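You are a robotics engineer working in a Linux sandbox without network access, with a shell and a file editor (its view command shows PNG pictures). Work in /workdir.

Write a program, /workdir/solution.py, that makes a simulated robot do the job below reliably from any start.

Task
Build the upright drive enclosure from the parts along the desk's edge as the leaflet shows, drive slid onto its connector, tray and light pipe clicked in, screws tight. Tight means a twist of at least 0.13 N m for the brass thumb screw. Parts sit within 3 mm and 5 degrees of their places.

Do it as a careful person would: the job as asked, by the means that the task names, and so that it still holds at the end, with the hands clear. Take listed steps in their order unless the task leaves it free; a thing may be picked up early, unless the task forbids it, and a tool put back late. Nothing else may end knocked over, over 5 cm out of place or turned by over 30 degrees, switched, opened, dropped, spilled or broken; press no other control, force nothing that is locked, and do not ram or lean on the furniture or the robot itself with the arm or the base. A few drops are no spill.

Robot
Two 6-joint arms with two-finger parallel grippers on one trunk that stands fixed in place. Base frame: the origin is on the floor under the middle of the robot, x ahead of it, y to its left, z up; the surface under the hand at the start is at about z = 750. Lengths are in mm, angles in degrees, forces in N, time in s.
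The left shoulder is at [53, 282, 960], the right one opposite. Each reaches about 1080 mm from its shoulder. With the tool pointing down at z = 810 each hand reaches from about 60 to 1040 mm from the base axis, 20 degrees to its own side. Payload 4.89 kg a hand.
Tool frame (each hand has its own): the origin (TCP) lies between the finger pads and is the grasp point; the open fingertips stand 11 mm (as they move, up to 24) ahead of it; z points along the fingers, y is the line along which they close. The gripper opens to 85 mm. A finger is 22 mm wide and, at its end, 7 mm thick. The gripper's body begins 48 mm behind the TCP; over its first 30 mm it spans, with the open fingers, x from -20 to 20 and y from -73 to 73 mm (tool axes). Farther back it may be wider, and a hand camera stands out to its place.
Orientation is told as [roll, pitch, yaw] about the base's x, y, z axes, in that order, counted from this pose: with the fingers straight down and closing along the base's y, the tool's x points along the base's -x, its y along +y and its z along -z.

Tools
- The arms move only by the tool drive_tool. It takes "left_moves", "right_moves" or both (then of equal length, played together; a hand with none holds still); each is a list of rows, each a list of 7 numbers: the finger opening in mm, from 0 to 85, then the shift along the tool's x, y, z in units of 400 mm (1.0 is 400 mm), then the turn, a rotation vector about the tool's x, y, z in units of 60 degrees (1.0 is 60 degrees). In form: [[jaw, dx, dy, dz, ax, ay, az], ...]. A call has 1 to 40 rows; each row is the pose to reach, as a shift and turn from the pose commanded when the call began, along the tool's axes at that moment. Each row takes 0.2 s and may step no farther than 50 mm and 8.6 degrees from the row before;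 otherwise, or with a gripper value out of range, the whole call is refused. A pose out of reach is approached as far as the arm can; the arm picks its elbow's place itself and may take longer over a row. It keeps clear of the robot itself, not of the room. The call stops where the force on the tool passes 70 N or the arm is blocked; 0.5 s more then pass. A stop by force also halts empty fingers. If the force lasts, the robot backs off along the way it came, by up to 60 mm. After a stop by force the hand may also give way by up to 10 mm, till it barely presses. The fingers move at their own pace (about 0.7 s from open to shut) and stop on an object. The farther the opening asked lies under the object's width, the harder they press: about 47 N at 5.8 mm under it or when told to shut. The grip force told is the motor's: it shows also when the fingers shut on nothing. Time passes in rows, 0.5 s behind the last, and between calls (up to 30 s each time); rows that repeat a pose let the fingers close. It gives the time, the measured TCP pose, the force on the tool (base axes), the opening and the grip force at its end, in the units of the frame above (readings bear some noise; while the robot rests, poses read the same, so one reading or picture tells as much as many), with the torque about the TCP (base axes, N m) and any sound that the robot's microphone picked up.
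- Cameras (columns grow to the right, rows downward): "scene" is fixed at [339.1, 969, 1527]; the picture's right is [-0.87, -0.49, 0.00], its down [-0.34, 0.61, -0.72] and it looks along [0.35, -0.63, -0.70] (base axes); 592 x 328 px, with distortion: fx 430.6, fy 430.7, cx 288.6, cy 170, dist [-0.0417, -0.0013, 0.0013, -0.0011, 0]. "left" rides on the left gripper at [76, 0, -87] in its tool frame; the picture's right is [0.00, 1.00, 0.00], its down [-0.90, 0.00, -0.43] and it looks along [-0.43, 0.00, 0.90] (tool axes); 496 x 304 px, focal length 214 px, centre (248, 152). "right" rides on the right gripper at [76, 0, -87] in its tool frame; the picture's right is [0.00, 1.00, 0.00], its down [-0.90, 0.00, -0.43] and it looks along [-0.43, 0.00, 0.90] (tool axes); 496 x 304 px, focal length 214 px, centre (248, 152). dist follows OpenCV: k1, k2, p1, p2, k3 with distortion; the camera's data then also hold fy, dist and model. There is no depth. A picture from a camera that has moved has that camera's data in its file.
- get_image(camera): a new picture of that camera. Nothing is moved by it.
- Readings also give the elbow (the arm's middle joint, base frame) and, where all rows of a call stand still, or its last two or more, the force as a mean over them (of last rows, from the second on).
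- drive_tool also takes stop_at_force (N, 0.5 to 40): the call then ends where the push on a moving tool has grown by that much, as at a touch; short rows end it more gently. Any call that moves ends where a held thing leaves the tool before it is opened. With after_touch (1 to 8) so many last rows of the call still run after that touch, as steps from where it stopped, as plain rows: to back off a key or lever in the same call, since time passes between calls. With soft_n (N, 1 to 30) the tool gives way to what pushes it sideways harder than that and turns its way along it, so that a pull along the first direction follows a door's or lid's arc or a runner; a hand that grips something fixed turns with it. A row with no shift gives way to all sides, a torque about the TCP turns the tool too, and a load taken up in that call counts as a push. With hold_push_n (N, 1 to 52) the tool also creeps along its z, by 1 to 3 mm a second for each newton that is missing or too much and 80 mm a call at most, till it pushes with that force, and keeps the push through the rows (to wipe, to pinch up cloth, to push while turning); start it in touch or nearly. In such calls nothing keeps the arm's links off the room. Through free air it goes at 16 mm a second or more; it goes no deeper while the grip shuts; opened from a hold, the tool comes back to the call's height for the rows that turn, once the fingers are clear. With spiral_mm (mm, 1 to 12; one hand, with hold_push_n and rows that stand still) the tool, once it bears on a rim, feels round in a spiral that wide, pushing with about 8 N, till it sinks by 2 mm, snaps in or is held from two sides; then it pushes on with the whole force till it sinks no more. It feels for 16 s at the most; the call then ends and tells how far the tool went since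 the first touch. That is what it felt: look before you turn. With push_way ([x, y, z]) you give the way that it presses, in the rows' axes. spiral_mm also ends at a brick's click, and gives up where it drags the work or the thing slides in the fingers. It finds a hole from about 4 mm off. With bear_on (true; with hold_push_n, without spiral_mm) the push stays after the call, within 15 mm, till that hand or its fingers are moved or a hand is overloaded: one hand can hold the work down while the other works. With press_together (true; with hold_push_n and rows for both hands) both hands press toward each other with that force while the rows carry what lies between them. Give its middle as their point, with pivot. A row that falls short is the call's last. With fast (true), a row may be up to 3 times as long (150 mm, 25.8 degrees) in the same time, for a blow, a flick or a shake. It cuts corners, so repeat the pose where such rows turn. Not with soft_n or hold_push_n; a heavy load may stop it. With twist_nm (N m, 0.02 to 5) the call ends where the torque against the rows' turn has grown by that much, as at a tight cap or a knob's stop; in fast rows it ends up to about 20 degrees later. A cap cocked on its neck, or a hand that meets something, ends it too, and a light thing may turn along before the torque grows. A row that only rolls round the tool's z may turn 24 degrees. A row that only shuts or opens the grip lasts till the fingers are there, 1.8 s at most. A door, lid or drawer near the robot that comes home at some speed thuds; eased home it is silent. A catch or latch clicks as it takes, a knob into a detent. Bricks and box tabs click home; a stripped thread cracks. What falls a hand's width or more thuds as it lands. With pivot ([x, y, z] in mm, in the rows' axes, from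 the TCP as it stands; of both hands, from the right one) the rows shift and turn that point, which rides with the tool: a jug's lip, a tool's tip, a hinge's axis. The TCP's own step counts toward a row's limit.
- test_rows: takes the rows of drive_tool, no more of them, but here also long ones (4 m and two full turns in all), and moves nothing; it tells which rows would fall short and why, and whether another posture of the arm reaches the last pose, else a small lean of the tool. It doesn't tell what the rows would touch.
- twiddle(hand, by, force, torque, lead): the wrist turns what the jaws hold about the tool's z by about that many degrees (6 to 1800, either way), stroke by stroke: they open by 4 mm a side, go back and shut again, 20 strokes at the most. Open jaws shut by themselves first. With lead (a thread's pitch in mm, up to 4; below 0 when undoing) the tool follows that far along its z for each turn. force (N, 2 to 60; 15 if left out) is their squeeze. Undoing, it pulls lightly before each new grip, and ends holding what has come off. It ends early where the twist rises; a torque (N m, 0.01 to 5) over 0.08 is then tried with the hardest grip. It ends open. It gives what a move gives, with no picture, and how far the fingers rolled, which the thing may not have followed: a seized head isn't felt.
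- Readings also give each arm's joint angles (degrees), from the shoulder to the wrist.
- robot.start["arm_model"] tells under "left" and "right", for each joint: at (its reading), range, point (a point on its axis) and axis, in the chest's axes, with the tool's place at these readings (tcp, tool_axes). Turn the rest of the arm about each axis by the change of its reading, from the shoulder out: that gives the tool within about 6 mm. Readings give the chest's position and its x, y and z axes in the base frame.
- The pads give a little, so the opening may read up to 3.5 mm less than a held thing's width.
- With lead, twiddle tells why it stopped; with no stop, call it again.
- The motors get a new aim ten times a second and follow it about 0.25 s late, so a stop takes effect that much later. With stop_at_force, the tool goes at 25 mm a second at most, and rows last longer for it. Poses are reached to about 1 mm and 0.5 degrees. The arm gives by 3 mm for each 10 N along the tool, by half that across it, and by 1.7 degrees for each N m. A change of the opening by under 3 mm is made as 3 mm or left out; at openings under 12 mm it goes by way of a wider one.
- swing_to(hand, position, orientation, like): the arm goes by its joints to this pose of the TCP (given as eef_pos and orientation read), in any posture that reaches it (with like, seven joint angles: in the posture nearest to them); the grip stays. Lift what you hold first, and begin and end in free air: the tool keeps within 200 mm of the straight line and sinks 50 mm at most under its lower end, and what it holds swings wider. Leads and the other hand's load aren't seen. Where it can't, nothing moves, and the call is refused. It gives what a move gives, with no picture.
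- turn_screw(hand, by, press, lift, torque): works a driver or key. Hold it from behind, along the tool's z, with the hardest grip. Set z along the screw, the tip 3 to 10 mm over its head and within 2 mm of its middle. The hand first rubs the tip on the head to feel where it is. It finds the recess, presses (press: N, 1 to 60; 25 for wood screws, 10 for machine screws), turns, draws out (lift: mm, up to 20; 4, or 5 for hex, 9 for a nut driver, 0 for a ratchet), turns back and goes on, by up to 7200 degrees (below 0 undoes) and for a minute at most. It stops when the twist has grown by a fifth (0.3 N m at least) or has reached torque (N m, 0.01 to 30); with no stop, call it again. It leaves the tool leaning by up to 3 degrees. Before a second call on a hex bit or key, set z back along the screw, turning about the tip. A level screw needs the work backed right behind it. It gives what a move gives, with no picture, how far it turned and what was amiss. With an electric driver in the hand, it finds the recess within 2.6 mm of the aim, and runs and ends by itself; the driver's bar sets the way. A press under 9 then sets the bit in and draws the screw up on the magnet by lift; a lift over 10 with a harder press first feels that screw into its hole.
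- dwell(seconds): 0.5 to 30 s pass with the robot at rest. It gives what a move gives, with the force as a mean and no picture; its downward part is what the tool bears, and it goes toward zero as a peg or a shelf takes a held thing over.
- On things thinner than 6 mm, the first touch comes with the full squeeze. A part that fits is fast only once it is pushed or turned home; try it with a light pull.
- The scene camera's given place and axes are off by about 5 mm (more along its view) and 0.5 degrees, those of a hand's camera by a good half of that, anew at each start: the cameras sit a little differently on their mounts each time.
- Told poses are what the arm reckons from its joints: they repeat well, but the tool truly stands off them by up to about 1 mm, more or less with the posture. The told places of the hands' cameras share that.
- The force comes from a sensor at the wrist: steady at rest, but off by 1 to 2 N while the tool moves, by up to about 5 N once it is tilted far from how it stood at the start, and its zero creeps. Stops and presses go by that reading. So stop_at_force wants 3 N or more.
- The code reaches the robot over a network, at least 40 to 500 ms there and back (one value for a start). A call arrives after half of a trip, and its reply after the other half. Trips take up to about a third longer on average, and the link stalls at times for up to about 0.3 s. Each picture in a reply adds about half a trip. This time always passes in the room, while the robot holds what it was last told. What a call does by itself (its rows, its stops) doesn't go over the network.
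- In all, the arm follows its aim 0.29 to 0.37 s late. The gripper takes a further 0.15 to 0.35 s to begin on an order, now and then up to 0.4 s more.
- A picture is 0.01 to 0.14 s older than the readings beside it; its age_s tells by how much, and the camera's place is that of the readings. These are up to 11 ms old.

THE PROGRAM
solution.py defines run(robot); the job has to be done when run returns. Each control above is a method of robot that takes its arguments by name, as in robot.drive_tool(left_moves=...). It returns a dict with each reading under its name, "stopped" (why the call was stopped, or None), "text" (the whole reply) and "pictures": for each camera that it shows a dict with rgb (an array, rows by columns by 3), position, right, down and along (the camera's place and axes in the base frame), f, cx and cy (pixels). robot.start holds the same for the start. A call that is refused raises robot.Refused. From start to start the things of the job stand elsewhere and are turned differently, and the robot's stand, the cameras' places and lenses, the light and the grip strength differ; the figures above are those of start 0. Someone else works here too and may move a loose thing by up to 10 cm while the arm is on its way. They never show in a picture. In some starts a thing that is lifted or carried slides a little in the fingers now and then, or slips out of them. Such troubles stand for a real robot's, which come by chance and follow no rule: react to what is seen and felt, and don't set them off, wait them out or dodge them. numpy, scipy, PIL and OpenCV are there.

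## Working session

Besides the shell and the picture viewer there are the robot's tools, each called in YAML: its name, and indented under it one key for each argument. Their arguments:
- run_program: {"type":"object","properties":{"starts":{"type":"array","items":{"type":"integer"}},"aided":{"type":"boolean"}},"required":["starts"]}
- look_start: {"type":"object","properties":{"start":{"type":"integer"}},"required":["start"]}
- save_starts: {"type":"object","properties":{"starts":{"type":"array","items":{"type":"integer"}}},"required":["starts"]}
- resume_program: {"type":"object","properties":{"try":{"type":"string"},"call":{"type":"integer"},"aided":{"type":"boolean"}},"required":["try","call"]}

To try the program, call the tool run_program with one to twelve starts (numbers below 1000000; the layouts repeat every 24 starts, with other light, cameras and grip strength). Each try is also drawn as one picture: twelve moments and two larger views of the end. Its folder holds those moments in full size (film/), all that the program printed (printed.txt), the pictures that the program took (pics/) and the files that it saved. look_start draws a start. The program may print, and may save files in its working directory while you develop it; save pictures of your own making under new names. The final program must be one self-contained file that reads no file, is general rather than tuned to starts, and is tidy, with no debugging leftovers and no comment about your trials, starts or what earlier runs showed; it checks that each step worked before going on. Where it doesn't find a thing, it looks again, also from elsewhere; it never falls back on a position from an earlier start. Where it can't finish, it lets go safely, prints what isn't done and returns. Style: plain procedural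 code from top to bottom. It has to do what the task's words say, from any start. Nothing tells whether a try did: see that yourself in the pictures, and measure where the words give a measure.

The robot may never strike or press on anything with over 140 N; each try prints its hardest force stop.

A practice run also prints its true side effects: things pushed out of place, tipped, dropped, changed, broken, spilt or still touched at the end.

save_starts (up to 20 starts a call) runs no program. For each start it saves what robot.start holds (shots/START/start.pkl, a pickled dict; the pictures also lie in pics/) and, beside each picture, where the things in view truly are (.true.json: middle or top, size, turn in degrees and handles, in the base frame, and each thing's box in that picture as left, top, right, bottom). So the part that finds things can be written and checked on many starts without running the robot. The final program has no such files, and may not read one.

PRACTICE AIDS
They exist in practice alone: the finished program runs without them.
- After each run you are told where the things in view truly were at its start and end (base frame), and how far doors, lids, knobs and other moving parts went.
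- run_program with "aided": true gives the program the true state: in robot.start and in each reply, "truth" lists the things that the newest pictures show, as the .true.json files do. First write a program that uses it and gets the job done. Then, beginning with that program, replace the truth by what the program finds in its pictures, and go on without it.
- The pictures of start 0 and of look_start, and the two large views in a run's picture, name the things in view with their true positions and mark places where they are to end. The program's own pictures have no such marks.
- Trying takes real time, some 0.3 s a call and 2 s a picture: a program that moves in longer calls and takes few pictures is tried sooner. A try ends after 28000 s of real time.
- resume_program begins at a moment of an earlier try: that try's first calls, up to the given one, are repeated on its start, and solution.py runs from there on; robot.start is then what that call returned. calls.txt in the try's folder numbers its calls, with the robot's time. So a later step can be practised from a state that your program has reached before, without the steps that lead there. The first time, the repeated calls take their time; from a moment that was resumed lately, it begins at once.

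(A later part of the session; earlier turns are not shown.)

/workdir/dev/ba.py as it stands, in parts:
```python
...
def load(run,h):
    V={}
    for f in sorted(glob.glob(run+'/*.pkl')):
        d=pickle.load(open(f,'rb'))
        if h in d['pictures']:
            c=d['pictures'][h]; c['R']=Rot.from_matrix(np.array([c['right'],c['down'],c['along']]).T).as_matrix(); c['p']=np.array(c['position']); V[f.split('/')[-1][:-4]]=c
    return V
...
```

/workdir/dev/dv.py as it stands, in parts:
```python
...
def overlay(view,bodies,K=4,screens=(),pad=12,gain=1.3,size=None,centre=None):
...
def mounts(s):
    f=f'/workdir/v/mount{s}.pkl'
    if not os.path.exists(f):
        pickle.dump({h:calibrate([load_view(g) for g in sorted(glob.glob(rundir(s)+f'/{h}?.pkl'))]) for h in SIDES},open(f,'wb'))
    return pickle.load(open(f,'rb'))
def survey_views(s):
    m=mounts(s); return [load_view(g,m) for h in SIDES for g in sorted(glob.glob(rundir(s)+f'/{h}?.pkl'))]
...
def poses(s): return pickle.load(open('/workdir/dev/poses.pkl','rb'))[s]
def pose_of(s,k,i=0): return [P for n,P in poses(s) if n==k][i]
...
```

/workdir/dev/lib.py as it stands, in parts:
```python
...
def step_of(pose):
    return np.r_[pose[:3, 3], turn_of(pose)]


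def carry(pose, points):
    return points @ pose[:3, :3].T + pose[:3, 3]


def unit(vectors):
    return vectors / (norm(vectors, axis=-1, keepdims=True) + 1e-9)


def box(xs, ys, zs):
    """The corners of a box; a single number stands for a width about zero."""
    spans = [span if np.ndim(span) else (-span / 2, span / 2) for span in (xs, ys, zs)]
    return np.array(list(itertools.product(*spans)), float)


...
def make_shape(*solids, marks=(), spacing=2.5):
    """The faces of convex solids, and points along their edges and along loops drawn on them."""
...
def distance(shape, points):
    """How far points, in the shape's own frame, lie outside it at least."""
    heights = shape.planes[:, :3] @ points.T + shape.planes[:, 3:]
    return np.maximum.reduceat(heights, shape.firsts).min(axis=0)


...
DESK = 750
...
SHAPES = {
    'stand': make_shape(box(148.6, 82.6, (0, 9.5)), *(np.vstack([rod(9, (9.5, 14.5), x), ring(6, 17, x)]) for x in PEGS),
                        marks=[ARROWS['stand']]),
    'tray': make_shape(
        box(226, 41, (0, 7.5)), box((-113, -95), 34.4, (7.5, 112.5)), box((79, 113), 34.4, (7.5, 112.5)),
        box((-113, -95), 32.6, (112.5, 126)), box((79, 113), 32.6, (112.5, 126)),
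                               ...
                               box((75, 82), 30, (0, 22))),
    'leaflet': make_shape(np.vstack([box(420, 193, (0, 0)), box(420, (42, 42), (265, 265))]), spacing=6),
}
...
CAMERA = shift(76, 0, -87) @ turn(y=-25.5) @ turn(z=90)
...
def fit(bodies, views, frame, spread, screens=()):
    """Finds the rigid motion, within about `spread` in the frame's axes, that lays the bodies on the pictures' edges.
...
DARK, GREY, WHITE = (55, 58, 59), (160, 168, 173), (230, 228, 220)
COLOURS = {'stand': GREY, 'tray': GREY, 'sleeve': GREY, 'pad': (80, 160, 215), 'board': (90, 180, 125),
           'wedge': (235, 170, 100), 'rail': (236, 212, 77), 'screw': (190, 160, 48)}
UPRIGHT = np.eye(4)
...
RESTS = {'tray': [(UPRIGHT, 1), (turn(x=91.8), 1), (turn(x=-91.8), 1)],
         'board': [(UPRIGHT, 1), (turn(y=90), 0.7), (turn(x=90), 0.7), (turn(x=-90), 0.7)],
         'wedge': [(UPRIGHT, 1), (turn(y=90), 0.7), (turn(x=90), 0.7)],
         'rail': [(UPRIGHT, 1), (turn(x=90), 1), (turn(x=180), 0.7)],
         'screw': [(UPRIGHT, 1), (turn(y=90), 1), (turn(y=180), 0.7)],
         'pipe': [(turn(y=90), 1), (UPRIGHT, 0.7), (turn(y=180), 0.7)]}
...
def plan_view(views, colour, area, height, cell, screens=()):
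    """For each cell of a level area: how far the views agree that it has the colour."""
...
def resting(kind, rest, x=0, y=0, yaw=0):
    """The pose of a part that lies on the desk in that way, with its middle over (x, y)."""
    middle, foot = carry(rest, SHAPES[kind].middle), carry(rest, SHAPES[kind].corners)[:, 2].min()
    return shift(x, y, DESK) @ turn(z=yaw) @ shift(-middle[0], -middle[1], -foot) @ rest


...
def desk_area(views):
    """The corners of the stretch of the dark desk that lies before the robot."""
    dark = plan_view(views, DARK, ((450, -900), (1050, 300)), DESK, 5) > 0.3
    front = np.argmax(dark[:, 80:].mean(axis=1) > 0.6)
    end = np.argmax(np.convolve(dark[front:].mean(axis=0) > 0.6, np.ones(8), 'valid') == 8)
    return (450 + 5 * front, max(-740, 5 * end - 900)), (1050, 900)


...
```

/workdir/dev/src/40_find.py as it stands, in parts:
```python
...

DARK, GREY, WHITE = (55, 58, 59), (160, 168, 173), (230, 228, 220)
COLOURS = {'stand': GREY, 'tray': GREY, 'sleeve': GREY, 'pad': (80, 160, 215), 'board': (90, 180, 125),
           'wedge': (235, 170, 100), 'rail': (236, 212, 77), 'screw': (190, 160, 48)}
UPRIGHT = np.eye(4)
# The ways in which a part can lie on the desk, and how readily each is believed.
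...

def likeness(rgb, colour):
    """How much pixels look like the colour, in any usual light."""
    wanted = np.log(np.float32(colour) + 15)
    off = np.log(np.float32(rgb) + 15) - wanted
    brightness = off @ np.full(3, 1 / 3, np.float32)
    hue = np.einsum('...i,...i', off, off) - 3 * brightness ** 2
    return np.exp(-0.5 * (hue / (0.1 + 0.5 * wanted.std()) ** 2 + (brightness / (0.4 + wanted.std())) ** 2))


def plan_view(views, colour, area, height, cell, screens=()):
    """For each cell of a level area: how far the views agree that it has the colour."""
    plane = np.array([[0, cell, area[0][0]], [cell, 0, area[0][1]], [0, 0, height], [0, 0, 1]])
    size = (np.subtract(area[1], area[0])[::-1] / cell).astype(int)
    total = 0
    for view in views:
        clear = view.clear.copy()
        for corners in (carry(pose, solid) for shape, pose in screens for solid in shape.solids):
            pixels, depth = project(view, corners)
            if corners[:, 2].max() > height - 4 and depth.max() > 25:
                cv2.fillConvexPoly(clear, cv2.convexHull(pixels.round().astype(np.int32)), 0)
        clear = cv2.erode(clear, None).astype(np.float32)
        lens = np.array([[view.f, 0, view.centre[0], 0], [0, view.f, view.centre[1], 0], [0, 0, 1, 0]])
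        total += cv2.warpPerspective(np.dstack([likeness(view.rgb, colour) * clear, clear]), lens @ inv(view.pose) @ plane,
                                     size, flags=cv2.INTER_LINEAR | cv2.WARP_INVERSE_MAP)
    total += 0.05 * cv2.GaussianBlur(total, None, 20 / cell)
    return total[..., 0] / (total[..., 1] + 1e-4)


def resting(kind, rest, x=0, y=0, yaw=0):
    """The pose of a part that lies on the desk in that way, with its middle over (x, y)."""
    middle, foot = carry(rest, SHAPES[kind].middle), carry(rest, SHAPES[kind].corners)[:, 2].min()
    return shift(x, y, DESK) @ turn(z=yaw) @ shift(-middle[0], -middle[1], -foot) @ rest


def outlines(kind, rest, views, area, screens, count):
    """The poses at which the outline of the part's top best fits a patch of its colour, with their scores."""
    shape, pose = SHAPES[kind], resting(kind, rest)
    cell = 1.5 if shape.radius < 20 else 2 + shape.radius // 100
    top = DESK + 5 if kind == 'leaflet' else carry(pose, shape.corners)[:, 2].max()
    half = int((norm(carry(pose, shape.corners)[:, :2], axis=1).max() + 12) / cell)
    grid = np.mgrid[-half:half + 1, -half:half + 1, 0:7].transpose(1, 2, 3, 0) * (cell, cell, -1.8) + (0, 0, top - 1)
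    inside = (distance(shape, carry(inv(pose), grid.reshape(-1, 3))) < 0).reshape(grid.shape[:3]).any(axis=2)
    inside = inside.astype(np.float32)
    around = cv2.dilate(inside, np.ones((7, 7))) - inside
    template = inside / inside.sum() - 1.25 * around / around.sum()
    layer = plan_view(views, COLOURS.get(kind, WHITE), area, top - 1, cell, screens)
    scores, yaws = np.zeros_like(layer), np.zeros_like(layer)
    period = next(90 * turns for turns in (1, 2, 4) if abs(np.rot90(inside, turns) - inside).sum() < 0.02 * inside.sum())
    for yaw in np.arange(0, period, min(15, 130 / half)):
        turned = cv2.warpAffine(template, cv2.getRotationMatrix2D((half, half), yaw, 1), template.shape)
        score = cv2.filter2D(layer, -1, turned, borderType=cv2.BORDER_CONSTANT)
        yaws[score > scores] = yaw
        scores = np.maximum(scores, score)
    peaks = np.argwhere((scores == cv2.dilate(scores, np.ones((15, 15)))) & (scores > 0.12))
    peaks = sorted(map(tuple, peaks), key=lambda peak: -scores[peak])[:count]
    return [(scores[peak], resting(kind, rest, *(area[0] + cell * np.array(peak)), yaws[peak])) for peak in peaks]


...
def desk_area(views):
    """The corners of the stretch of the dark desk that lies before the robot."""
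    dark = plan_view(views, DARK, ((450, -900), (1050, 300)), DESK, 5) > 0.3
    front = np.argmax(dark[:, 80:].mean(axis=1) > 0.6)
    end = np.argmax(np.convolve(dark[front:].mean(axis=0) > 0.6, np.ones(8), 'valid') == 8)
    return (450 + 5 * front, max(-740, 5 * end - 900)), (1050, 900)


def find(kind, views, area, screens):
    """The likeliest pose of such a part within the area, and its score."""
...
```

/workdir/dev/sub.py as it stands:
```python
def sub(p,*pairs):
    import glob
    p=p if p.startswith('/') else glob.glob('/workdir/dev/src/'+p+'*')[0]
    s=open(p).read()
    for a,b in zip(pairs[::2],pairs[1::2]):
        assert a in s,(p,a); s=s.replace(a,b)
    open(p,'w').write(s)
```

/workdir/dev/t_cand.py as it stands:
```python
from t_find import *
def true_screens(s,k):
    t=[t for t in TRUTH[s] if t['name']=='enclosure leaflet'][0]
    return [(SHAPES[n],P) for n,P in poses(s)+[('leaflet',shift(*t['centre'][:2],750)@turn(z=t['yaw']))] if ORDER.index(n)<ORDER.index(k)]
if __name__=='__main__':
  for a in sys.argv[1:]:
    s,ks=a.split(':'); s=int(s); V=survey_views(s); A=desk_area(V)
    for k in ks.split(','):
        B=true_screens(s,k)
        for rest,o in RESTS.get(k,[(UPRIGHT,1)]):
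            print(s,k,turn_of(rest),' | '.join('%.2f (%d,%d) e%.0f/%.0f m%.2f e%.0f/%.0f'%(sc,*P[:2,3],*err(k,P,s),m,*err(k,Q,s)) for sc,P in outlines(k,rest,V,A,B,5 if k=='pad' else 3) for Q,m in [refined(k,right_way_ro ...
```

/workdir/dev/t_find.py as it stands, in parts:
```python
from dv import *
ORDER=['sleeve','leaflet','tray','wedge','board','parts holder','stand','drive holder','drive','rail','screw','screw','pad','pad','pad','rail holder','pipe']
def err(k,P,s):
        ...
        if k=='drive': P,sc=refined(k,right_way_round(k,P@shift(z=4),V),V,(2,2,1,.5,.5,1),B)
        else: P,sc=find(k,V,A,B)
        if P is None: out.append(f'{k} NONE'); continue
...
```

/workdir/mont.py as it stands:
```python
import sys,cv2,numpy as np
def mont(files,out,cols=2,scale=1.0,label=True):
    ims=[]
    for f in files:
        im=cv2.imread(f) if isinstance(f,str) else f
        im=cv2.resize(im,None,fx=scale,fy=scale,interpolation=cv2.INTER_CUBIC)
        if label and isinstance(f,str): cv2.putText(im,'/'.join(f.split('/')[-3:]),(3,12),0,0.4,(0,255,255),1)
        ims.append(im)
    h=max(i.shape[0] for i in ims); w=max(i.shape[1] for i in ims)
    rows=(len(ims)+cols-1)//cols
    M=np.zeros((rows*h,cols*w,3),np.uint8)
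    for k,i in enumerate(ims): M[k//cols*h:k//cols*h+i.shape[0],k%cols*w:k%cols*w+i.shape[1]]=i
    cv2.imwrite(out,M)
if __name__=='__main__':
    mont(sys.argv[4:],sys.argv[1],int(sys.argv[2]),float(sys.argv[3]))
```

```bash
cd /workdir; cat > /tmp/mk.py <<'E'
from t_cand import *
out=[]
for s in map(int,sys.argv[1:]):
    V=survey_views(s); A=desk_area(V)
    for k in dict.fromkeys(ORDER):
        if k=='drive': continue
        B=true_screens(s,k); T=[P for sh,P in true_screens(s,'pipe')+[(SHAPES['pipe'],pose_of(s,'pipe'))] if sh is SHAPES[k]]
        rest=max((r for r,_ in RESTS.get(k,[(UPRIGHT,1)])),key=lambda r:r[2,:3]@T[0][2,:3] if k not in('rail','pipe','screw') else -abs(r[2,2]-T[0][2,2]))
        shape, pose = SHAPES[k], resting(k, rest)
        cell = 1.5 if shape.radius < 20 else 2 + shape.radius // 100
        top = DESK + 5 if k == 'leaflet' else carry(pose, shape.corners)[:, 2].max()
        half = int((norm(carry(pose, shape.corners)[:, :2], axis=1).max()) / cell)+8
        grid = np.mgrid[-half:half + 1, -half:half + 1, 0:7].transpose(1, 2, 3, 0) * (cell, cell, -1.8) + (0, 0, top - 1)
        inside = (distance(shape, carry(inv(pose), grid.reshape(-1, 3))) < 0).reshape(grid.shape[:3]).any(axis=2).astype(np.float32)
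        A2=((A[0][0]-20,-720),(1060,900 if k=='leaflet' else 560))
        L=[]
        for a,b in (.4,0),(.4,.5),(.55,0):
            def lk(rgb,colour):
                wanted = np.log(np.float32(colour) + 15); off = np.log(np.float32(rgb) + 15) - wanted
                br = off @ np.full(3, 1 / 3, np.float32); hue = np.einsum('...i,...i', off, off) - 3 * br ** 2
                return np.exp(-0.5 * (hue / (0.1 + 0.5 * wanted.std()) ** 2 + (br / (a+b*wanted.std())) ** 2))
            lib.likeness=lk; L.append(plan_view(V,COLOURS.get(k,WHITE),A2,top-1,cell,B).astype(np.float16))
        out.append((s,k,L,inside,cell,[(carry(P,shape.middle)[:2]-A2[0])/cell for P in T],A2))
pickle.dump(out,open(f'/tmp/layers{sys.argv[1]}.pkl','wb'))
E
(dev/py /tmp/mk.py 0 1 2 3 4 5 6 7 8 9 10 11 & dev/py /tmp/mk.py 12 13 14 15 16 17 18 19 20 21 22 23; wait)
cat > /tmp/ev.py <<'E'
from dv import *
D=pickle.load(open('/tmp/layers0.pkl','rb'))+pickle.load(open('/tmp/layers12.pkl','rb'))
disc=lambda r:cv2.getStructuringElement(cv2.MORPH_ELLIPSE,(2*r+1,2*r+1))
def ev(li,p,g,w,wt,show=False):
    R={}
    for s,k,L,inside,cell,T,A in D:
        layer=L[li].astype(np.float32)**p; half=len(inside)//2
        around=cv2.dilate(inside,disc(w))-cv2.dilate(inside,disc(g)); template=inside/inside.sum()-wt*around/around.sum()
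        period = next(90 * turns for turns in (1, 2, 4) if abs(np.rot90(inside, turns) - inside).sum() < 0.02 * inside.sum())
        S=np.max([cv2.filter2D(layer,-1,cv2.warpAffine(template,cv2.getRotationMatrix2D((half,half),float(y),1),template.shape),borderType=cv2.BORDER_REPLICATE) for y in np.arange(0,period,min(15,170/half))],0)
        I,J=np.indices(S.shape); d=np.min([np.hypot(I-t[0],J-t[1]) for t in T],0)*cell
        S[(I*cell+A[0][0]>1010)|(J*cell+A[0][1]>(480 if k!='leaflet' else 800))]=0
        tr=min(S[np.hypot(I-t[0],J-t[1])*cell<(6 if k!='leaflet' else 12)].max() for t in T); fa=S[d>25].max()
        R.setdefault(k,[]).append((fa/max(tr,.01),s,tr))
    print((li,p,g,w,wt),' '.join('%s %.1f/%.1f/%d'%(k[:3]+k[-1],np.median([x[0] for x in r]),max(r)[0],sum(x[0]>1 for x in r)) for k,r in R.items()),flush=True)
for a in sys.argv[1:]: ev(*eval(a))
E
(dev/py /tmp/ev.py 0,1,0,4,1 0,2,0,4,1 0,2,1,5,1.25 1,2,1,5,1.25 & dev/py /tmp/ev.py 2,2,1,5,1.25 2,3,1,5,1.25 2,3,1,7,1.5 1,1,1,7,1.5; wait)
```

```text
(2, 2, 1, 5, 1.25) slee 0.8/1.0/1 leat 0.9/1.0/2 tray 0.5/4.4/1 wede 0.1/0.5/0 boad 0.1/0.2/0 parr 0.9/0.9/0 stad 0.6/0.7/0 drir 0.9/3.2/10 rail 0.8/0.8/0 scrw 0.4/2.2/5 padd 0.5/2.5/7 rair 0.8/0.8/0 pipe 0.4/1.9/2
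(0, 1, 0, 4, 1) slee 0.8/1.1/1 leat 1.0/1.0/2 tray 0.6/2.3/1 wede 0.4/0.6/0 boad 0.2/0.6/0 parr 0.9/1.0/0 stad 0.7/0.9/0 drir 0.8/2.5/4 rail 0.8/0.8/0 scrw 0.5/1.3/4 padd 0.7/2.4/7 rair 0.8/1.4/3 pipe 0.5/1.6/2
(2, 3, 1, 5, 1.25) slee 0.8/1.0/0 leat 0.9/1.1/4 tray 0.5/3.4/1 wede 0.1/0.5/0 boad 0.1/0.2/0 parr 0.9/1.0/0 stad 0.7/0.7/0 drir 1.2/4.1/15 rail 0.8/0.8/0 scrw 0.4/4.5/6 padd 0.6/4.6/7 rair 0.8/0.9/0 pipe 0.4/2.5/2
(0, 2, 0, 4, 1) slee 0.8/1.1/1 leat 1.0/1.2/6 tray 0.5/2.7/1 wede 0.2/0.6/0 boad 0.2/0.3/0 parr 0.9/1.0/0 stad 0.7/0.8/0 drir 1.0/2.6/13 rail 0.8/0.8/0 scrw 0.4/2.6/5 padd 0.7/4.7/8 rair 0.8/1.4/5 pipe 0.4/2.3/2
(2, 3, 1, 7, 1.5) slee 0.8/0.9/0 leat 0.9/1.2/3 tray 0.5/6.5/1 wede 0.1/0.5/0 boad 0.1/0.2/0 parr 0.9/1.0/0 stad 0.6/0.7/0 drir 1.3/4.7/16 rail 0.8/0.8/0 scrw 0.4/4.4/6 padd 0.4/3.5/7 rair 0.7/0.8/0 pipe 0.3/2.4/2
(0, 2, 1, 5, 1.25) slee 0.8/1.0/1 leat 1.0/1.2/5 tray 0.5/3.7/1 wede 0.1/0.5/0 boad 0.1/0.3/0 parr 0.9/0.9/0 stad 0.7/0.7/0 drir 1.1/3.1/13 rail 0.8/0.8/0 scrw 0.4/2.5/5 padd 0.5/3.7/7 rair 0.8/0.9/0 pipe 0.3/2.2/1
(1, 1, 1, 7, 1.5) slee 0.8/0.9/0 leat 1.0/1.0/3 tray 0.5/12.9/1 wede 0.3/0.6/0 boad 0.1/0.4/0 parr 0.8/0.9/0 stad 0.6/0.7/0 drir 0.7/14.0/5 rail 0.8/0.8/0 scrw 0.4/1.3/1 padd 0.3/1.1/1 rair 0.7/0.8/0 pipe 0.4/1.9/3
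(1, 2, 1, 5, 1.25) slee 0.8/1.0/1 leat 1.0/1.2/5 tray 0.5/3.7/1 wede 0.2/0.5/0 boad 0.1/0.2/0 parr 0.9/0.9/0 stad 0.7/0.7/0 drir 1.1/3.1/13 rail 0.8/0.8/0 scrw 0.4/2.0/5 padd 0.5/2.4/6 rair 0.8/0.9/0 pipe 0.3/2.1/1
```

```bash
cd /workdir; cat > /tmp/a.py <<'E'
exec(open('/tmp/ev.py').read().replace("(fa/max(tr,.01),s,tr))","(fa/max(tr,.01),s,tr))\n        if fa>tr: print(s,k,round(tr,2),round(fa,2),np.array(np.unravel_index((S*(d>25)).argmax(),S.shape))*cell+A[0],[t*cell+A[0] for t in T]); ims.append(cv2.putText(cv2.resize(np.repeat((layer[::-1,::-1,None]*255).astype(np.uint8),3,2),None,fx=cell/3,fy=cell/3)[:,:440].copy(),f'{s} {k}',(300,12),0,.45,(0,255,255)))"))
ims=[]; ev(1,1,1,7,1.25); mont(ims,'v/a.png',3)
E
dev/py /tmp/a.py
```

```text
0 drive holder 0.24 0.24 [824. -20.] [array([734.45, 216.88])]
0 screw 0.25 0.35 [768.5  91.5] [array([ 844.9 , -152.58]), array([ 720.54, -170.8 ])]
7 drive holder 0.19 0.21 [731.  36.] [array([725.64, 273.51])]
10 pipe 0.34 0.48 [1010.  276.] [array([ 659.85, -341.9 ])]
12 leaflet 0.3 0.3 [781. 516.] [array([782., 542.])]
12 drive holder 0.07 0.19 [729. -58.] [array([702.72, 160.46])]
12 screw 0.28 0.3 [893. 177.] [array([ 658.54, -476.05]), array([ 700.63, -143.97])]
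12 pipe 0.26 0.43 [726.5 330. ] [array([705.26, -25.04])]
13 tray 0.01 0.19 [980. 288.] [array([ 887.17, -235.39])]
13 drive holder 0.16 0.18 [773. -60.] [array([691.96, 182.09])]
13 pad 0.23 0.31 [956. 213.] [array([657.67, -25.29]), array([ 759.11, -354.73]), array([ 851.48, -141.8 ])]
15 screw 0.42 0.45 [705.5 313.5] [array([ 728.68, -422.05]), array([ 916.37, -154.68])]
18 drive holder 0.2 0.23 [775.  36.] [array([729.17, 217.3 ])]
18 screw 0.4 0.42 [870.5 -84. ] [array([682.87,   3.8 ]), array([661.21, -46.11])]
19 drive holder 0.22 0.23 [683. -66.] [array([650.  , 159.38])]
22 leaflet 0.37 0.37 [789. 444.] [array([785., 470.])]
22 drive holder 0.17 0.22 [775. -98.] [array([704.69,  89.26])]
23 drive holder 0.2 0.21 [779. -14.] [array([727.06, 166.92])]
(1, 1, 1, 7, 1.25) slee 0.8/0.9/0 leat 1.0/1.0/2 tray 0.5/19.2/1 wede 0.3/0.6/0 boad 0.2/0.4/0 parr 0.9/0.9/0 stad 0.6/0.8/0 drir 0.8/2.8/8 rail 0.8/0.8/0 scrw 0.4/1.4/4 padd 0.5/1.4/1 rair 0.7/0.8/0 pipe 0.4/1.7/2
```

View /workdir/v/a.png

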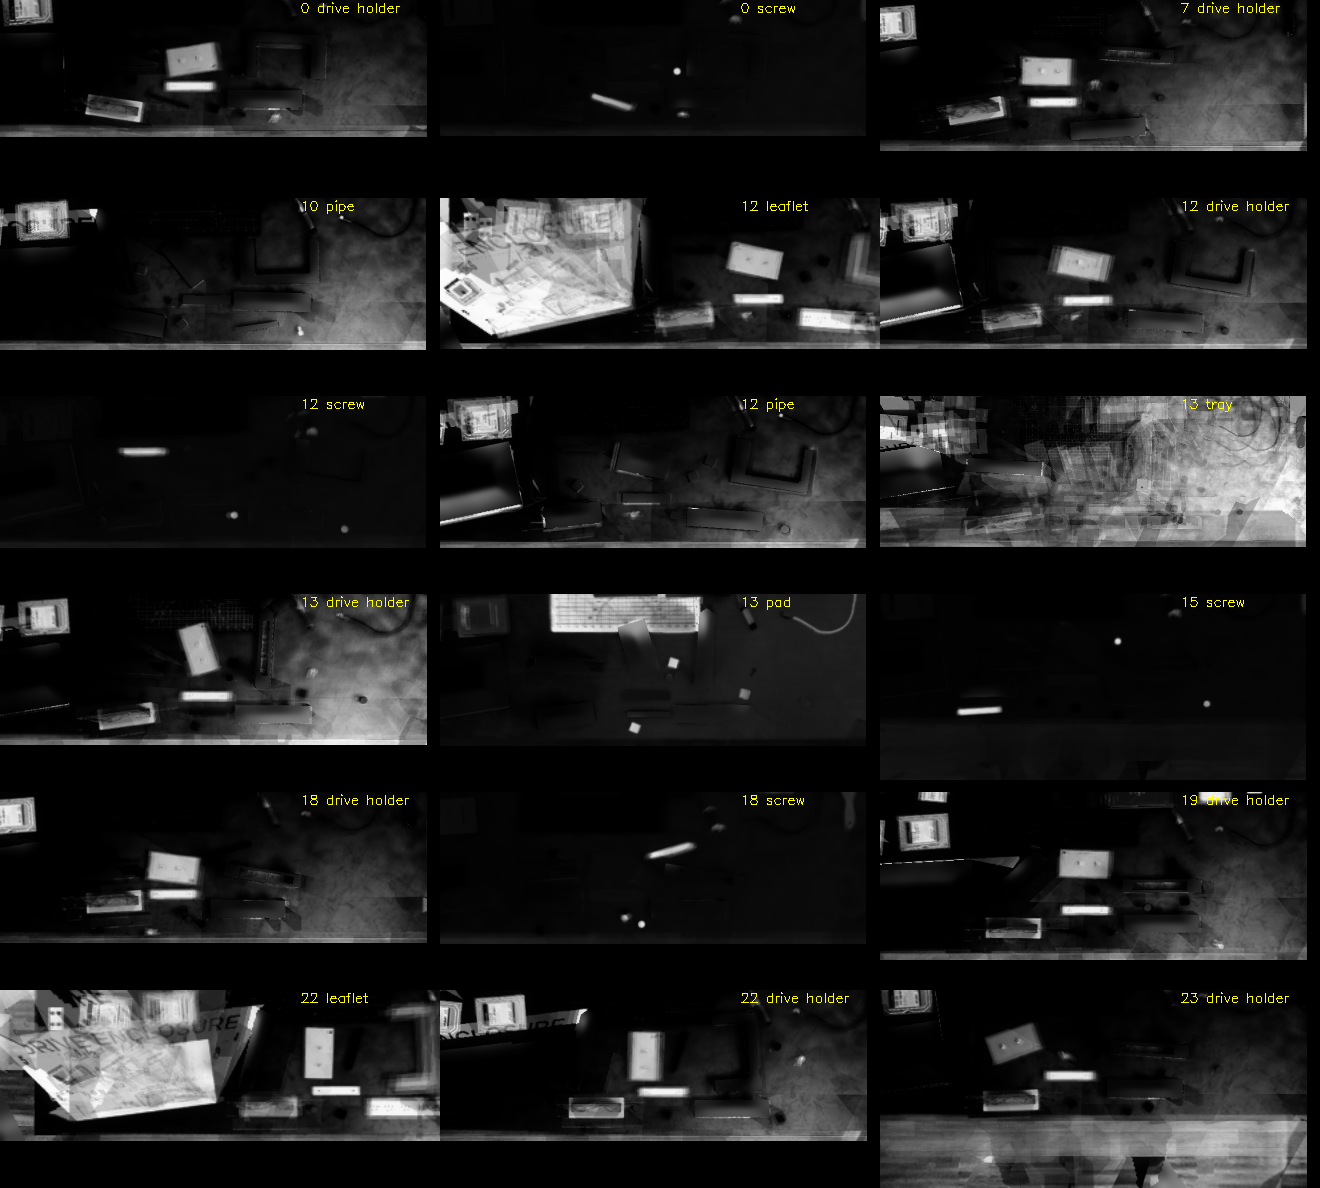

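```bash
cd /workdir; cat > /tmp/a.py <<'E'
from t_cand import *
ims=[]
for s in 12,22:
    V=survey_views(s); B=true_screens(s,'tray')[-1:]
    for v in V[0],V[1],V[4]: ims.append(overlay(v,B,size=(460,400),pad=40,gain=1))
mont(ims,'v/a.png',3)
E
dev/py /tmp/a.py
```

```text
(no output)
```

View /workdir/v/a.png

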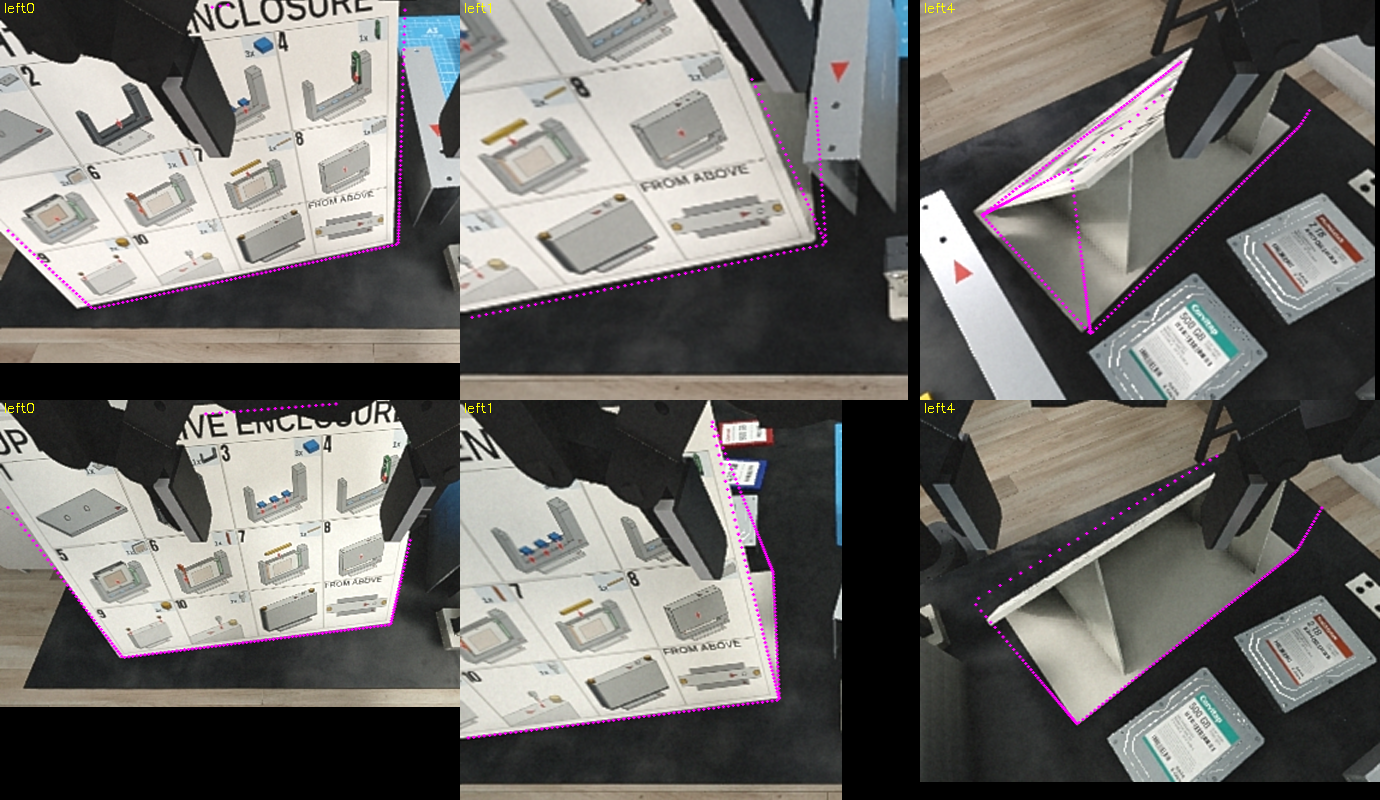

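```bash
cd /workdir; cat > /tmp/a.py <<'E'
from t_cand import *
D=[(survey_views(s)[:7],true_screens(s,'tray')[-1][1]) for s in (22,1,2,12)]
for y in 50,56,60,64,68,74:
    sh=make_shape(np.vstack([box(420, 193, (0, 3)), box(420, (y, y), (265, 265))]), spacing=6)
    print(y,[(round(m,2),step_of(inv(P)@mo@P)[[0,1,2,5]]) for V,P in D for mo,m in [fit([(sh,P)],V,P,(3,3,.5,.1,.1,1))]])
E
dev/py /tmp/a.py | sed 's/np.float64//g; s/array//g'
```

```text
50 [((0.4), ([-0.29,  1.82,  0.45,  0.74])), ((0.55), ([-0.68,  0.34,  0.66, -0.29])), ((0.44), ([0.57, 1.49, 0.35, 0.32])), ((0.23), ([-1.61,  2.02, -0.1 , -1.11]))]
56 [((0.49), ([-0.34,  0.04,  0.64,  0.5 ])), ((0.58), ([-0.59, -0.05,  0.84, -0.53])), ((0.49), ([0.34, 1.41, 0.34, 0.26])), ((0.28), ([-4.54,  1.59,  0.3 , -0.88]))]
60 [((0.5), ([-0.56, -2.14, -0.44,  0.44])), ((0.55), ([-0.44, -3.27,  0.25, -0.38])), ((0.49), ([0.29, 1.2 , 0.54, 0.16])), ((0.24), ([-4.22,  1.32, -0.09, -1.42]))]
64 [((0.42), ([-0.82, -1.67, -0.13,  0.45])), ((0.49), ([-0.5 , -3.48,  0.42, -0.41])), ((0.42), ([0.23, 1.2 , 0.49, 0.14])), ((0.24), ([-3.6 ,  0.49, -0.14, -1.89]))]
68 [((0.41), ([-0.82, -0.81,  0.09,  0.21])), ((0.49), ([-0.64, -3.6 ,  0.42, -0.38])), ((0.41), ([0.17, 0.36, 0.05, 0.27])), ((0.23), ([-3.24, -0.2 ,  0.05, -2.19]))]
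74 [((0.39), ([-0.75, -0.74,  0.16,  0.21])), ((0.44), ([-0.89, -3.6 ,  0.29, -0.41])), ((0.39), ([0.1 , 0.4 , 0.01, 0.19])), ((0.25), ([-3.37, -8.24,  0.28, -0.8 ]))]
```

```bash
cd /workdir; dev/py - <<'E'
from sub import sub
sub('20',"box(420, 193, (0, 0)), box(420, (42, 42), (265, 265))","box(420, 193, (0, 3)), box(420, (57, 57), (265, 265))")
s=open('dev/src/40_find.py').read(); a=s.index('def likeness'); b=s.index('def plan_view')
s=s[:a]+'''def likeness(rgb, colour):
    """How much pixels look like the colour in any usual light. Without a colour: like white or bare metal."""
    levels = np.log(np.float32(rgb) + 15)
    level = levels @ np.full(3, 1 / 3, np.float32)
    tint = np.einsum('...i,...i', levels, levels) - 3 * level ** 2
    if colour is None:
        return np.minimum(1, np.exp(2.2 * (level - 5.3))) * np.exp(-tint / 0.03)
    wanted = np.log(np.float32(colour) + 15)
    wanted -= wanted.mean()
    along = levels @ unit(wanted)
    return (along / norm(wanted)).clip(0, 1) ** 2 * np.exp((along ** 2 - tint) / (0.02 + 0.1 * along ** 2))


'''+s[b:]
a=s.index('DARK, GREY'); b=s.index('UPRIGHT =')
s=s[:a]+'''COLOURS = {'pad': (95, 170, 220), 'board': (100, 180, 130), 'wedge': (235, 175, 110), 'rail': (236, 212, 90),
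           'screw': (190, 162, 60)}
'''+s[b:]
open('dev/src/40_find.py','w').write(s)
sub('40',"COLOURS.get(kind, WHITE)","COLOURS.get(kind)","if corners[:, 2].max() > height - 4 and depth.max() > 25:","if depth.max() > 25:",
"np.ones((7, 7))) - inside","disc(7)) - cv2.dilate(inside, disc(1))",".max() + 12) / cell)",".max()) / cell) + 8",
"def resting(","def disc(radius):\n    return cv2.getStructuringElement(cv2.MORPH_ELLIPSE, (2 * radius + 1,) * 2)\n\n\ndef resting(",
"borderType=cv2.BORDER_CONSTANT","borderType=cv2.BORDER_REPLICATE","scores > 0.12","scores > 0.05",
"""    dark = plan_view(views, DARK, ((450, -900), (1050, 300)), DESK, 5) > 0.3
    front = np.argmax(dark[:, 80:].mean(axis=1) > 0.6)
    end = np.argmax(np.convolve(dark[front:].mean(axis=0) > 0.6, np.ones(8), 'valid') == 8)
    return (450 + 5 * front, max(-740, 5 * end - 900)), (1050, 900)
""","""    light = np.median(plan_view(views, None, ((450, -400), (780, 400)), DESK, 5), axis=1)
    return (460 + 5 * np.argmax(light[:-3] - light[3:]), -700), (1030, 500)
""","The corners of the stretch of the dark desk that lies before the robot.","The corners of the stretch of desk within reach. It begins where the light floor gives way to its dark top.",
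"min(15, 130 / half)","min(15, 150 / half)")
sub('/workdir/dev/t_find.py',"find(k,V,A,B)","find(k,V,A if k!='leaflet' else (A[0],(1030,900)),B)","'parts holder','stand','drive holder','drive','rail','screw','screw','pad','pad','pad','rail holder','pipe'","'parts holder','stand','rail','rail holder','drive holder','drive','screw','screw','pad','pad','pad','pipe'","if k=='drive':","if k=='drive' and P is not None:")
E
(dev/py dev/t_find.py 0 1 2 3 4 5 6 7 8 9 10 11 > /tmp/o1 2>&1 & dev/py dev/t_find.py 12 13 14 15 16 17 18 19 20 21 22 23 > /tmp/o2 2>&1; wait); cat /tmp/o1 /tmp/o2 | sed 's/ 0\././g'
```

```text
0 25 675,-700|slee.34|leat.19|tray.28|wede.32|boad.29|parr.43|stad.38|rail.47|rair.50|drir.11|drie.55|scrw.51|scrw.08 !!4mm 153deg|padd.47|padd.44|padd.40|pipe.24
1 27 665,-700|slee.25|leat.21 !!3mm 0deg|tray.23|wede.25|boad.18|parr.28|stad.27|rail.30|rair.06 !!167mm 7deg|drive holder NONE|drie.03 !!25mm 3deg|scrw.34|scrw.26|padd.43|padd.34|padd.27|pipe.30
2 26 665,-700|slee.37|leat.20 !!4mm 0deg|tray.30|wede.29|boad.30|parr.43|stad.40|rail.43|rair.47|drir.07|drie.55|scrw.53|scrw.44|padd.50|padd.44|padd.37|pipe.39
3 27 670,-700|slee.33|leat.23|tray.26|wede.21|boad.27|parr.44|stad.37|rail.49|rair.48|drir.10|drie.52|scrw.45|scrw.41|padd.38|padd.34|padd.33|pipe.39
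4 26 580,-700|slee.41|leat.20|tray.22|wede.23|boad.26|parr.41|stad.35|rail.43|rair.12 !!214mm 3deg|drir.03|drie.57|scrw.36|scrw.29|padd.43|padd.40|padd.39|pipe.28
5 25 625,-700|slee.37|leat.21|tray.31|wede.28|boad.27|parr.42|stad.42|rail.49|rair.15|drir.09|drie.63|scrw.50|scrw.33|padd.52|padd.50|padd.50|pipe.23
6 24 675,-700|slee.25|leat.19 !!4mm 0deg|tray.20|wede.30|boad.27|parr.47|stad.30|rail.47|rair.48|drir.11|drie.50|scrw.47|scrw.41|padd.52|padd.43|padd.37|pipe.29
7 24 630,-700|slee.34|leat.20 !!3mm 0deg|tray.30|wede.26|boad.33|parr.40|stad.44|rail.48|rair.42|drir.09|drie.59|scrw.49|scrw.44|padd.53|padd.49|padd.46|pipe.37
8 25 670,-700|slee.21|leat.23|tray.28|wede.22|boad.24|parr.38|stad.36|rail.41|rair.12|drir.11|drie.59|scrw.42|scrw.38|padd.42|padd.35|padd.35|pipe.32
9 29 570,-700|slee.33|leat.15|tray.15|wede.32|boad.32|parr.44|stad.32|rail.45|rair.07 !!186mm 20deg|drir.05|drie.56|scrw.47|scrw.30|padd.48|padd.39|padd.35|pipe.27
10 29 770,-700|slee.30|leat.02 !!646mm 2deg|tray.13|wede.03 !!355mm 1deg|boad.02 !!844mm 174deg|parr.04 !!587mm 85deg|stad.03 !!440mm 55deg|rail.04 !!367mm 110deg|rair.06 !!155mm 2deg|drir.01 !!153mm 83deg|drie.09 !!151mm 96deg|screw NONE|screw NONE|padd.48|padd.07 !!121mm 14deg|padd.09 !!116mm 15deg|pipe.11 !!361mm 135deg
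11 32 670,-700|slee.25|leat.20 !!3mm 1deg|tray.20|wede.07 !!298mm 106deg|boad.22|parr.19|stad.32|rail.04 !!8mm 91deg|rair.18|drir.09|drie.55|scrw.38|scrw.34|padd.38|padd.32|padd.26 !!3mm 1deg|pipe.32
12 27 630,-700|slee.10 !!10mm 1deg|leat.06 !!16mm 1deg|tray.31|wede.30|boad.27|parr.39|stad.24|rail.21|rair.29|drir.03 !!336mm 3deg|drie.21 !!336mm 3deg|scrw.31|scrw.27|padd.30|padd.30|padd.14 !!10mm 1deg|pipe.11 !!533mm 59deg
13 25 630,-700|slee.32|leat.18 !!4mm 0deg|tray.15|wede.16|boad.22|parr.26|stad.40|rail.38|rair.42|drir.06|drie.54|scrw.48|scrw.29|padd.32|padd.32|padd.19|pipe.22
14 28 630,-700|slee.28|leat.22 !!3mm 0deg|tray.22|wede.27|boad.30|parr.44|stad.34|rail.39|rair.16|drir.08|drie.58|scrw.37|scrw.36|padd.44|padd.43|padd.32|pipe.29
15 29 675,-700|slee.25|leat.18 !!6mm 0deg|tray.14|wede.27|boad.26|parr.39|stad.31|rail.44|rair.42|drir.08|drie.44|scrw.43|scrw.33|padd.42|padd.38|padd.36|pipe.22
16 24 670,-700|slee.29|leat.23 !!5mm 0deg|tray.22|wede.21|boad.23|parr.44|stad.33|rail.45 !!4mm 179deg|rair.49|drir.08|drie.57|scrw.44|scrw.38|padd.50|padd.49|padd.32|pipe.29
17 28 670,-700|slee.40|leat.21|tray.17|wede.22|boad.20|parr.37|stad.34|rail.44|rair.44|drir.09|drie.57|scrw.49|scrw.48|padd.40|padd.39|padd.37|pipe.20
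18 25 625,-700|slee.34|leat.17 !!4mm 1deg|tray.24|wede.30|boad.32|parr.40|stad.40|rail.46|rair.45|drir.08|drie.58|scrw.50|scrw.34|padd.51|padd.42|padd.40|pipe.35
19 25 580,-700|slee.32|leat.17|tray.21|wede.35|boad.30|parr.40|stad.40|rail.50|rair.49|drir.10|drie.59|scrw.39|scrw.36|padd.51|padd.48|padd.40|pipe.23
20 27 630,-700|slee.37|leat.24|tray.24|wede.29|boad.28|parr.48|stad.39|rail.52|rair.16|drir.11|drie.68|scrw.53|scrw.42|padd.54|padd.48|padd.43|pipe.34
21 24 675,-700|slee.43|leat.20|tray.26|wede.27|boad.29|parr.48|stad.33|rail.26|rair.47|drir.09|drie.57|scrw.54|scrw.43|padd.41|padd.38|padd.38|pipe.32
22 28 770,-700|slee.33|leat.02 !!476mm 68deg|tray.26|wede.10 !!278mm 113deg|boad.02 !!867mm 176deg|parr.04 !!608mm 83deg|stad.06 !!447mm 85deg|rail.10|rair.03 !!322mm 69deg|drir.01 !!183mm 82deg|drie.07 !!182mm 83deg|scrw.52|scrw.06 !!72mm 90deg|padd.09 !!380mm 12deg|padd.08 !!324mm 8deg|padd.10 !!329mm 11deg|pipe.27
23 26 670,-700|slee.08 !!56mm 180deg|leat.10 !!59mm 1deg|tray.17|wede.30|boad.28|parr.48|stad.25|rail.43|rair.55|drir.09|drie.51|scrw.43|scrw.41|padd.45|padd.44|padd.40|pipe.31
```

```bash
cd /workdir; cat > /tmp/a.py <<'E'
from t_cand import *
ims=[]
for s in 10,22,4:
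    V=survey_views(s); print(s,(100*np.median(plan_view(V, None, ((450, -400), (780, 400)), DESK, 5), axis=1)).astype(int))
for s in range(24): print(s,*[step_of(inv(CAMERA)@m) for m in mounts(s).values()])
for s,k,i in (11,'wedge',8),(12,'sleeve',1),(12,'sleeve',3),(23,'sleeve',3):
    V=survey_views(s); B=[(SHAPES[n],P) for n,P in poses(s)]
    ims.append(overlay(V[i],B,size=(680,420),pad=400,gain=1))
mont(ims,'v/a.png',2)
E
dev/py /tmp/a.py
```

```text
10 [29 29 28 27 28 27 29 27 29 28 27 27 27 25 29 28 27 33 36 37 41 39 44 44 46 46 44 43 45 42 41 39 37 32 43 19 19 19 19 20 20 21 20 20 20 20 21 22 23 23 23 23 23 23 24 24 25 25 45 47 44 46 51 48 22 20]
22 [26 26 27 28 27 29 27 23 25 24 23 24 27 26 25 29 33 33 36 38 37 39 39 40 40 41 40 39 40 39 37 36 33 34 32 20 19 22 17 17 16 16 17 16 15 23 26 27 25 26 31 35 40 35 40 27 27 21 25 31 31 38 44 35 23 24]
4 [38 36 39 35 35 34 34 33 33 33 34 31 32 32 31 31 35 34 41 40 38 38 47 47 47 21 20 20 20 18 19 20 20 20 22 30 33 33 37 33 29 24 22 22 24 24 24 24 25 15 16 17 17 18 18 18 19 19 19 19 20 19 19 19 20 21]
0 [-1.35  1.45 -3.86 -0.06 -0.03  0.26] [ 1.12  1.56 -2.06  0.18 -0.21 -0.2 ]
1 [ 1.66  2.27 -0.63 -0.13  0.04  0.23] [ 0.98 -1.35  5.87  0.18  0.04  0.62]
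2 [-0.42  1.25 -1.86 -0.01 -0.07 -0.23] [ 0.6  -1.56  4.18 -0.31  0.09 -0.27]
3 [ 1.17  1.65 -0.17  0.13 -0.12 -0.01] [ 1.23  0.5   2.55 -0.09  0.21  0.21]
4 [-2.25  3.04 -1.37 -0.1  -0.26  0.03] [-1.74  0.29  3.53  0.17 -0.18  0.05]
5 [-0.26  1.09  6.63  0.04  0.34 -0.25] [ 0.1   0.58 -7.38  0.55  0.02  0.01]
6 [-1.66 -1.85 -3.07 -0.44 -0.11  0.15] [-3.53 -2.48 -0.68 -0.15 -0.29  0.12]
7 [ 1.46  2.03  6.01  0.09  0.01 -0.04] [-1.61 -0.67  0.5  -0.08 -0.01 -0.  ]
8 [ 3.35 -0.07  0.73 -0.03 -0.25 -0.14] [ 5.33  1.61  1.46 -0.21  0.24 -0.25]
9 [ 3.02  2.96 -0.46  0.2  -0.18 -0.01] [ 3.27 -3.94  4.65 -0.23  0.    0.07]
10 [-3.44 -1.18  2.46 -0.09  0.13  0.03] [ 1.95 -0.12  5.91  0.11  0.23  0.26]
11 [-1.5  -2.49 -4.85 -0.29 -0.16  0.24] [ 0.55  1.84  3.59  0.34 -0.07 -0.05]
12 [-0.29  1.04  3.13 -0.22  1.46  0.45] [-0.24 -0.91 -2.56 -0.2   0.04 -0.31]
13 [ 0.08  2.35  2.28 -0.1   0.44 -0.03] [-0.26  1.5  -2.01 -0.05 -0.01 -0.28]
14 [-1.37 -0.01 -0.3  -0.14 -0.3   0.14] [-3.04 -0.24  0.29  0.43 -0.11 -0.49]
15 [-1.43 -3.5  -2.38  0.06  0.15 -0.02] [-2.44 -2.05  3.32 -0.24  0.1   0.12]
16 [ 0.38 -0.07 -3.13  0.26  0.09  0.22] [ 1.83 -0.64 -1.25  0.11  0.05  0.24]
17 [ 0.94  2.03 -0.8   0.1  -0.07 -0.07] [ 1.75 -0.41 -4.32  0.24 -0.16  0.19]
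18 [ 1.25 -3.35 -0.6  -0.16 -0.09 -0.21] [ 0.61  1.71 -4.95 -0.03  0.32  0.05]
19 [ 2.21 -1.38 -1.49  0.05  0.04 -0.21] [ 0.33 -0.45 -4.93  0.02  0.03  0.04]
20 [-1.93 -2.38  3.77 -0.13 -0.22 -0.33] [ 0.23  3.36  2.41  0.17  0.03 -0.19]
21 [ 1.17  0.95  5.22 -0.19  0.1  -0.13] [-0.68 -1.94  2.05  0.49  0.31  0.04]
22 [-1.4   0.09 -6.24  0.24  0.17  0.06] [3.   1.43 2.94 0.21 0.03 0.06]
23 [-1.85 -0.35  3.93  0.24  0.17 -0.14] [ 1.4   0.57  0.94 -0.11 -0.54  0.11]
```

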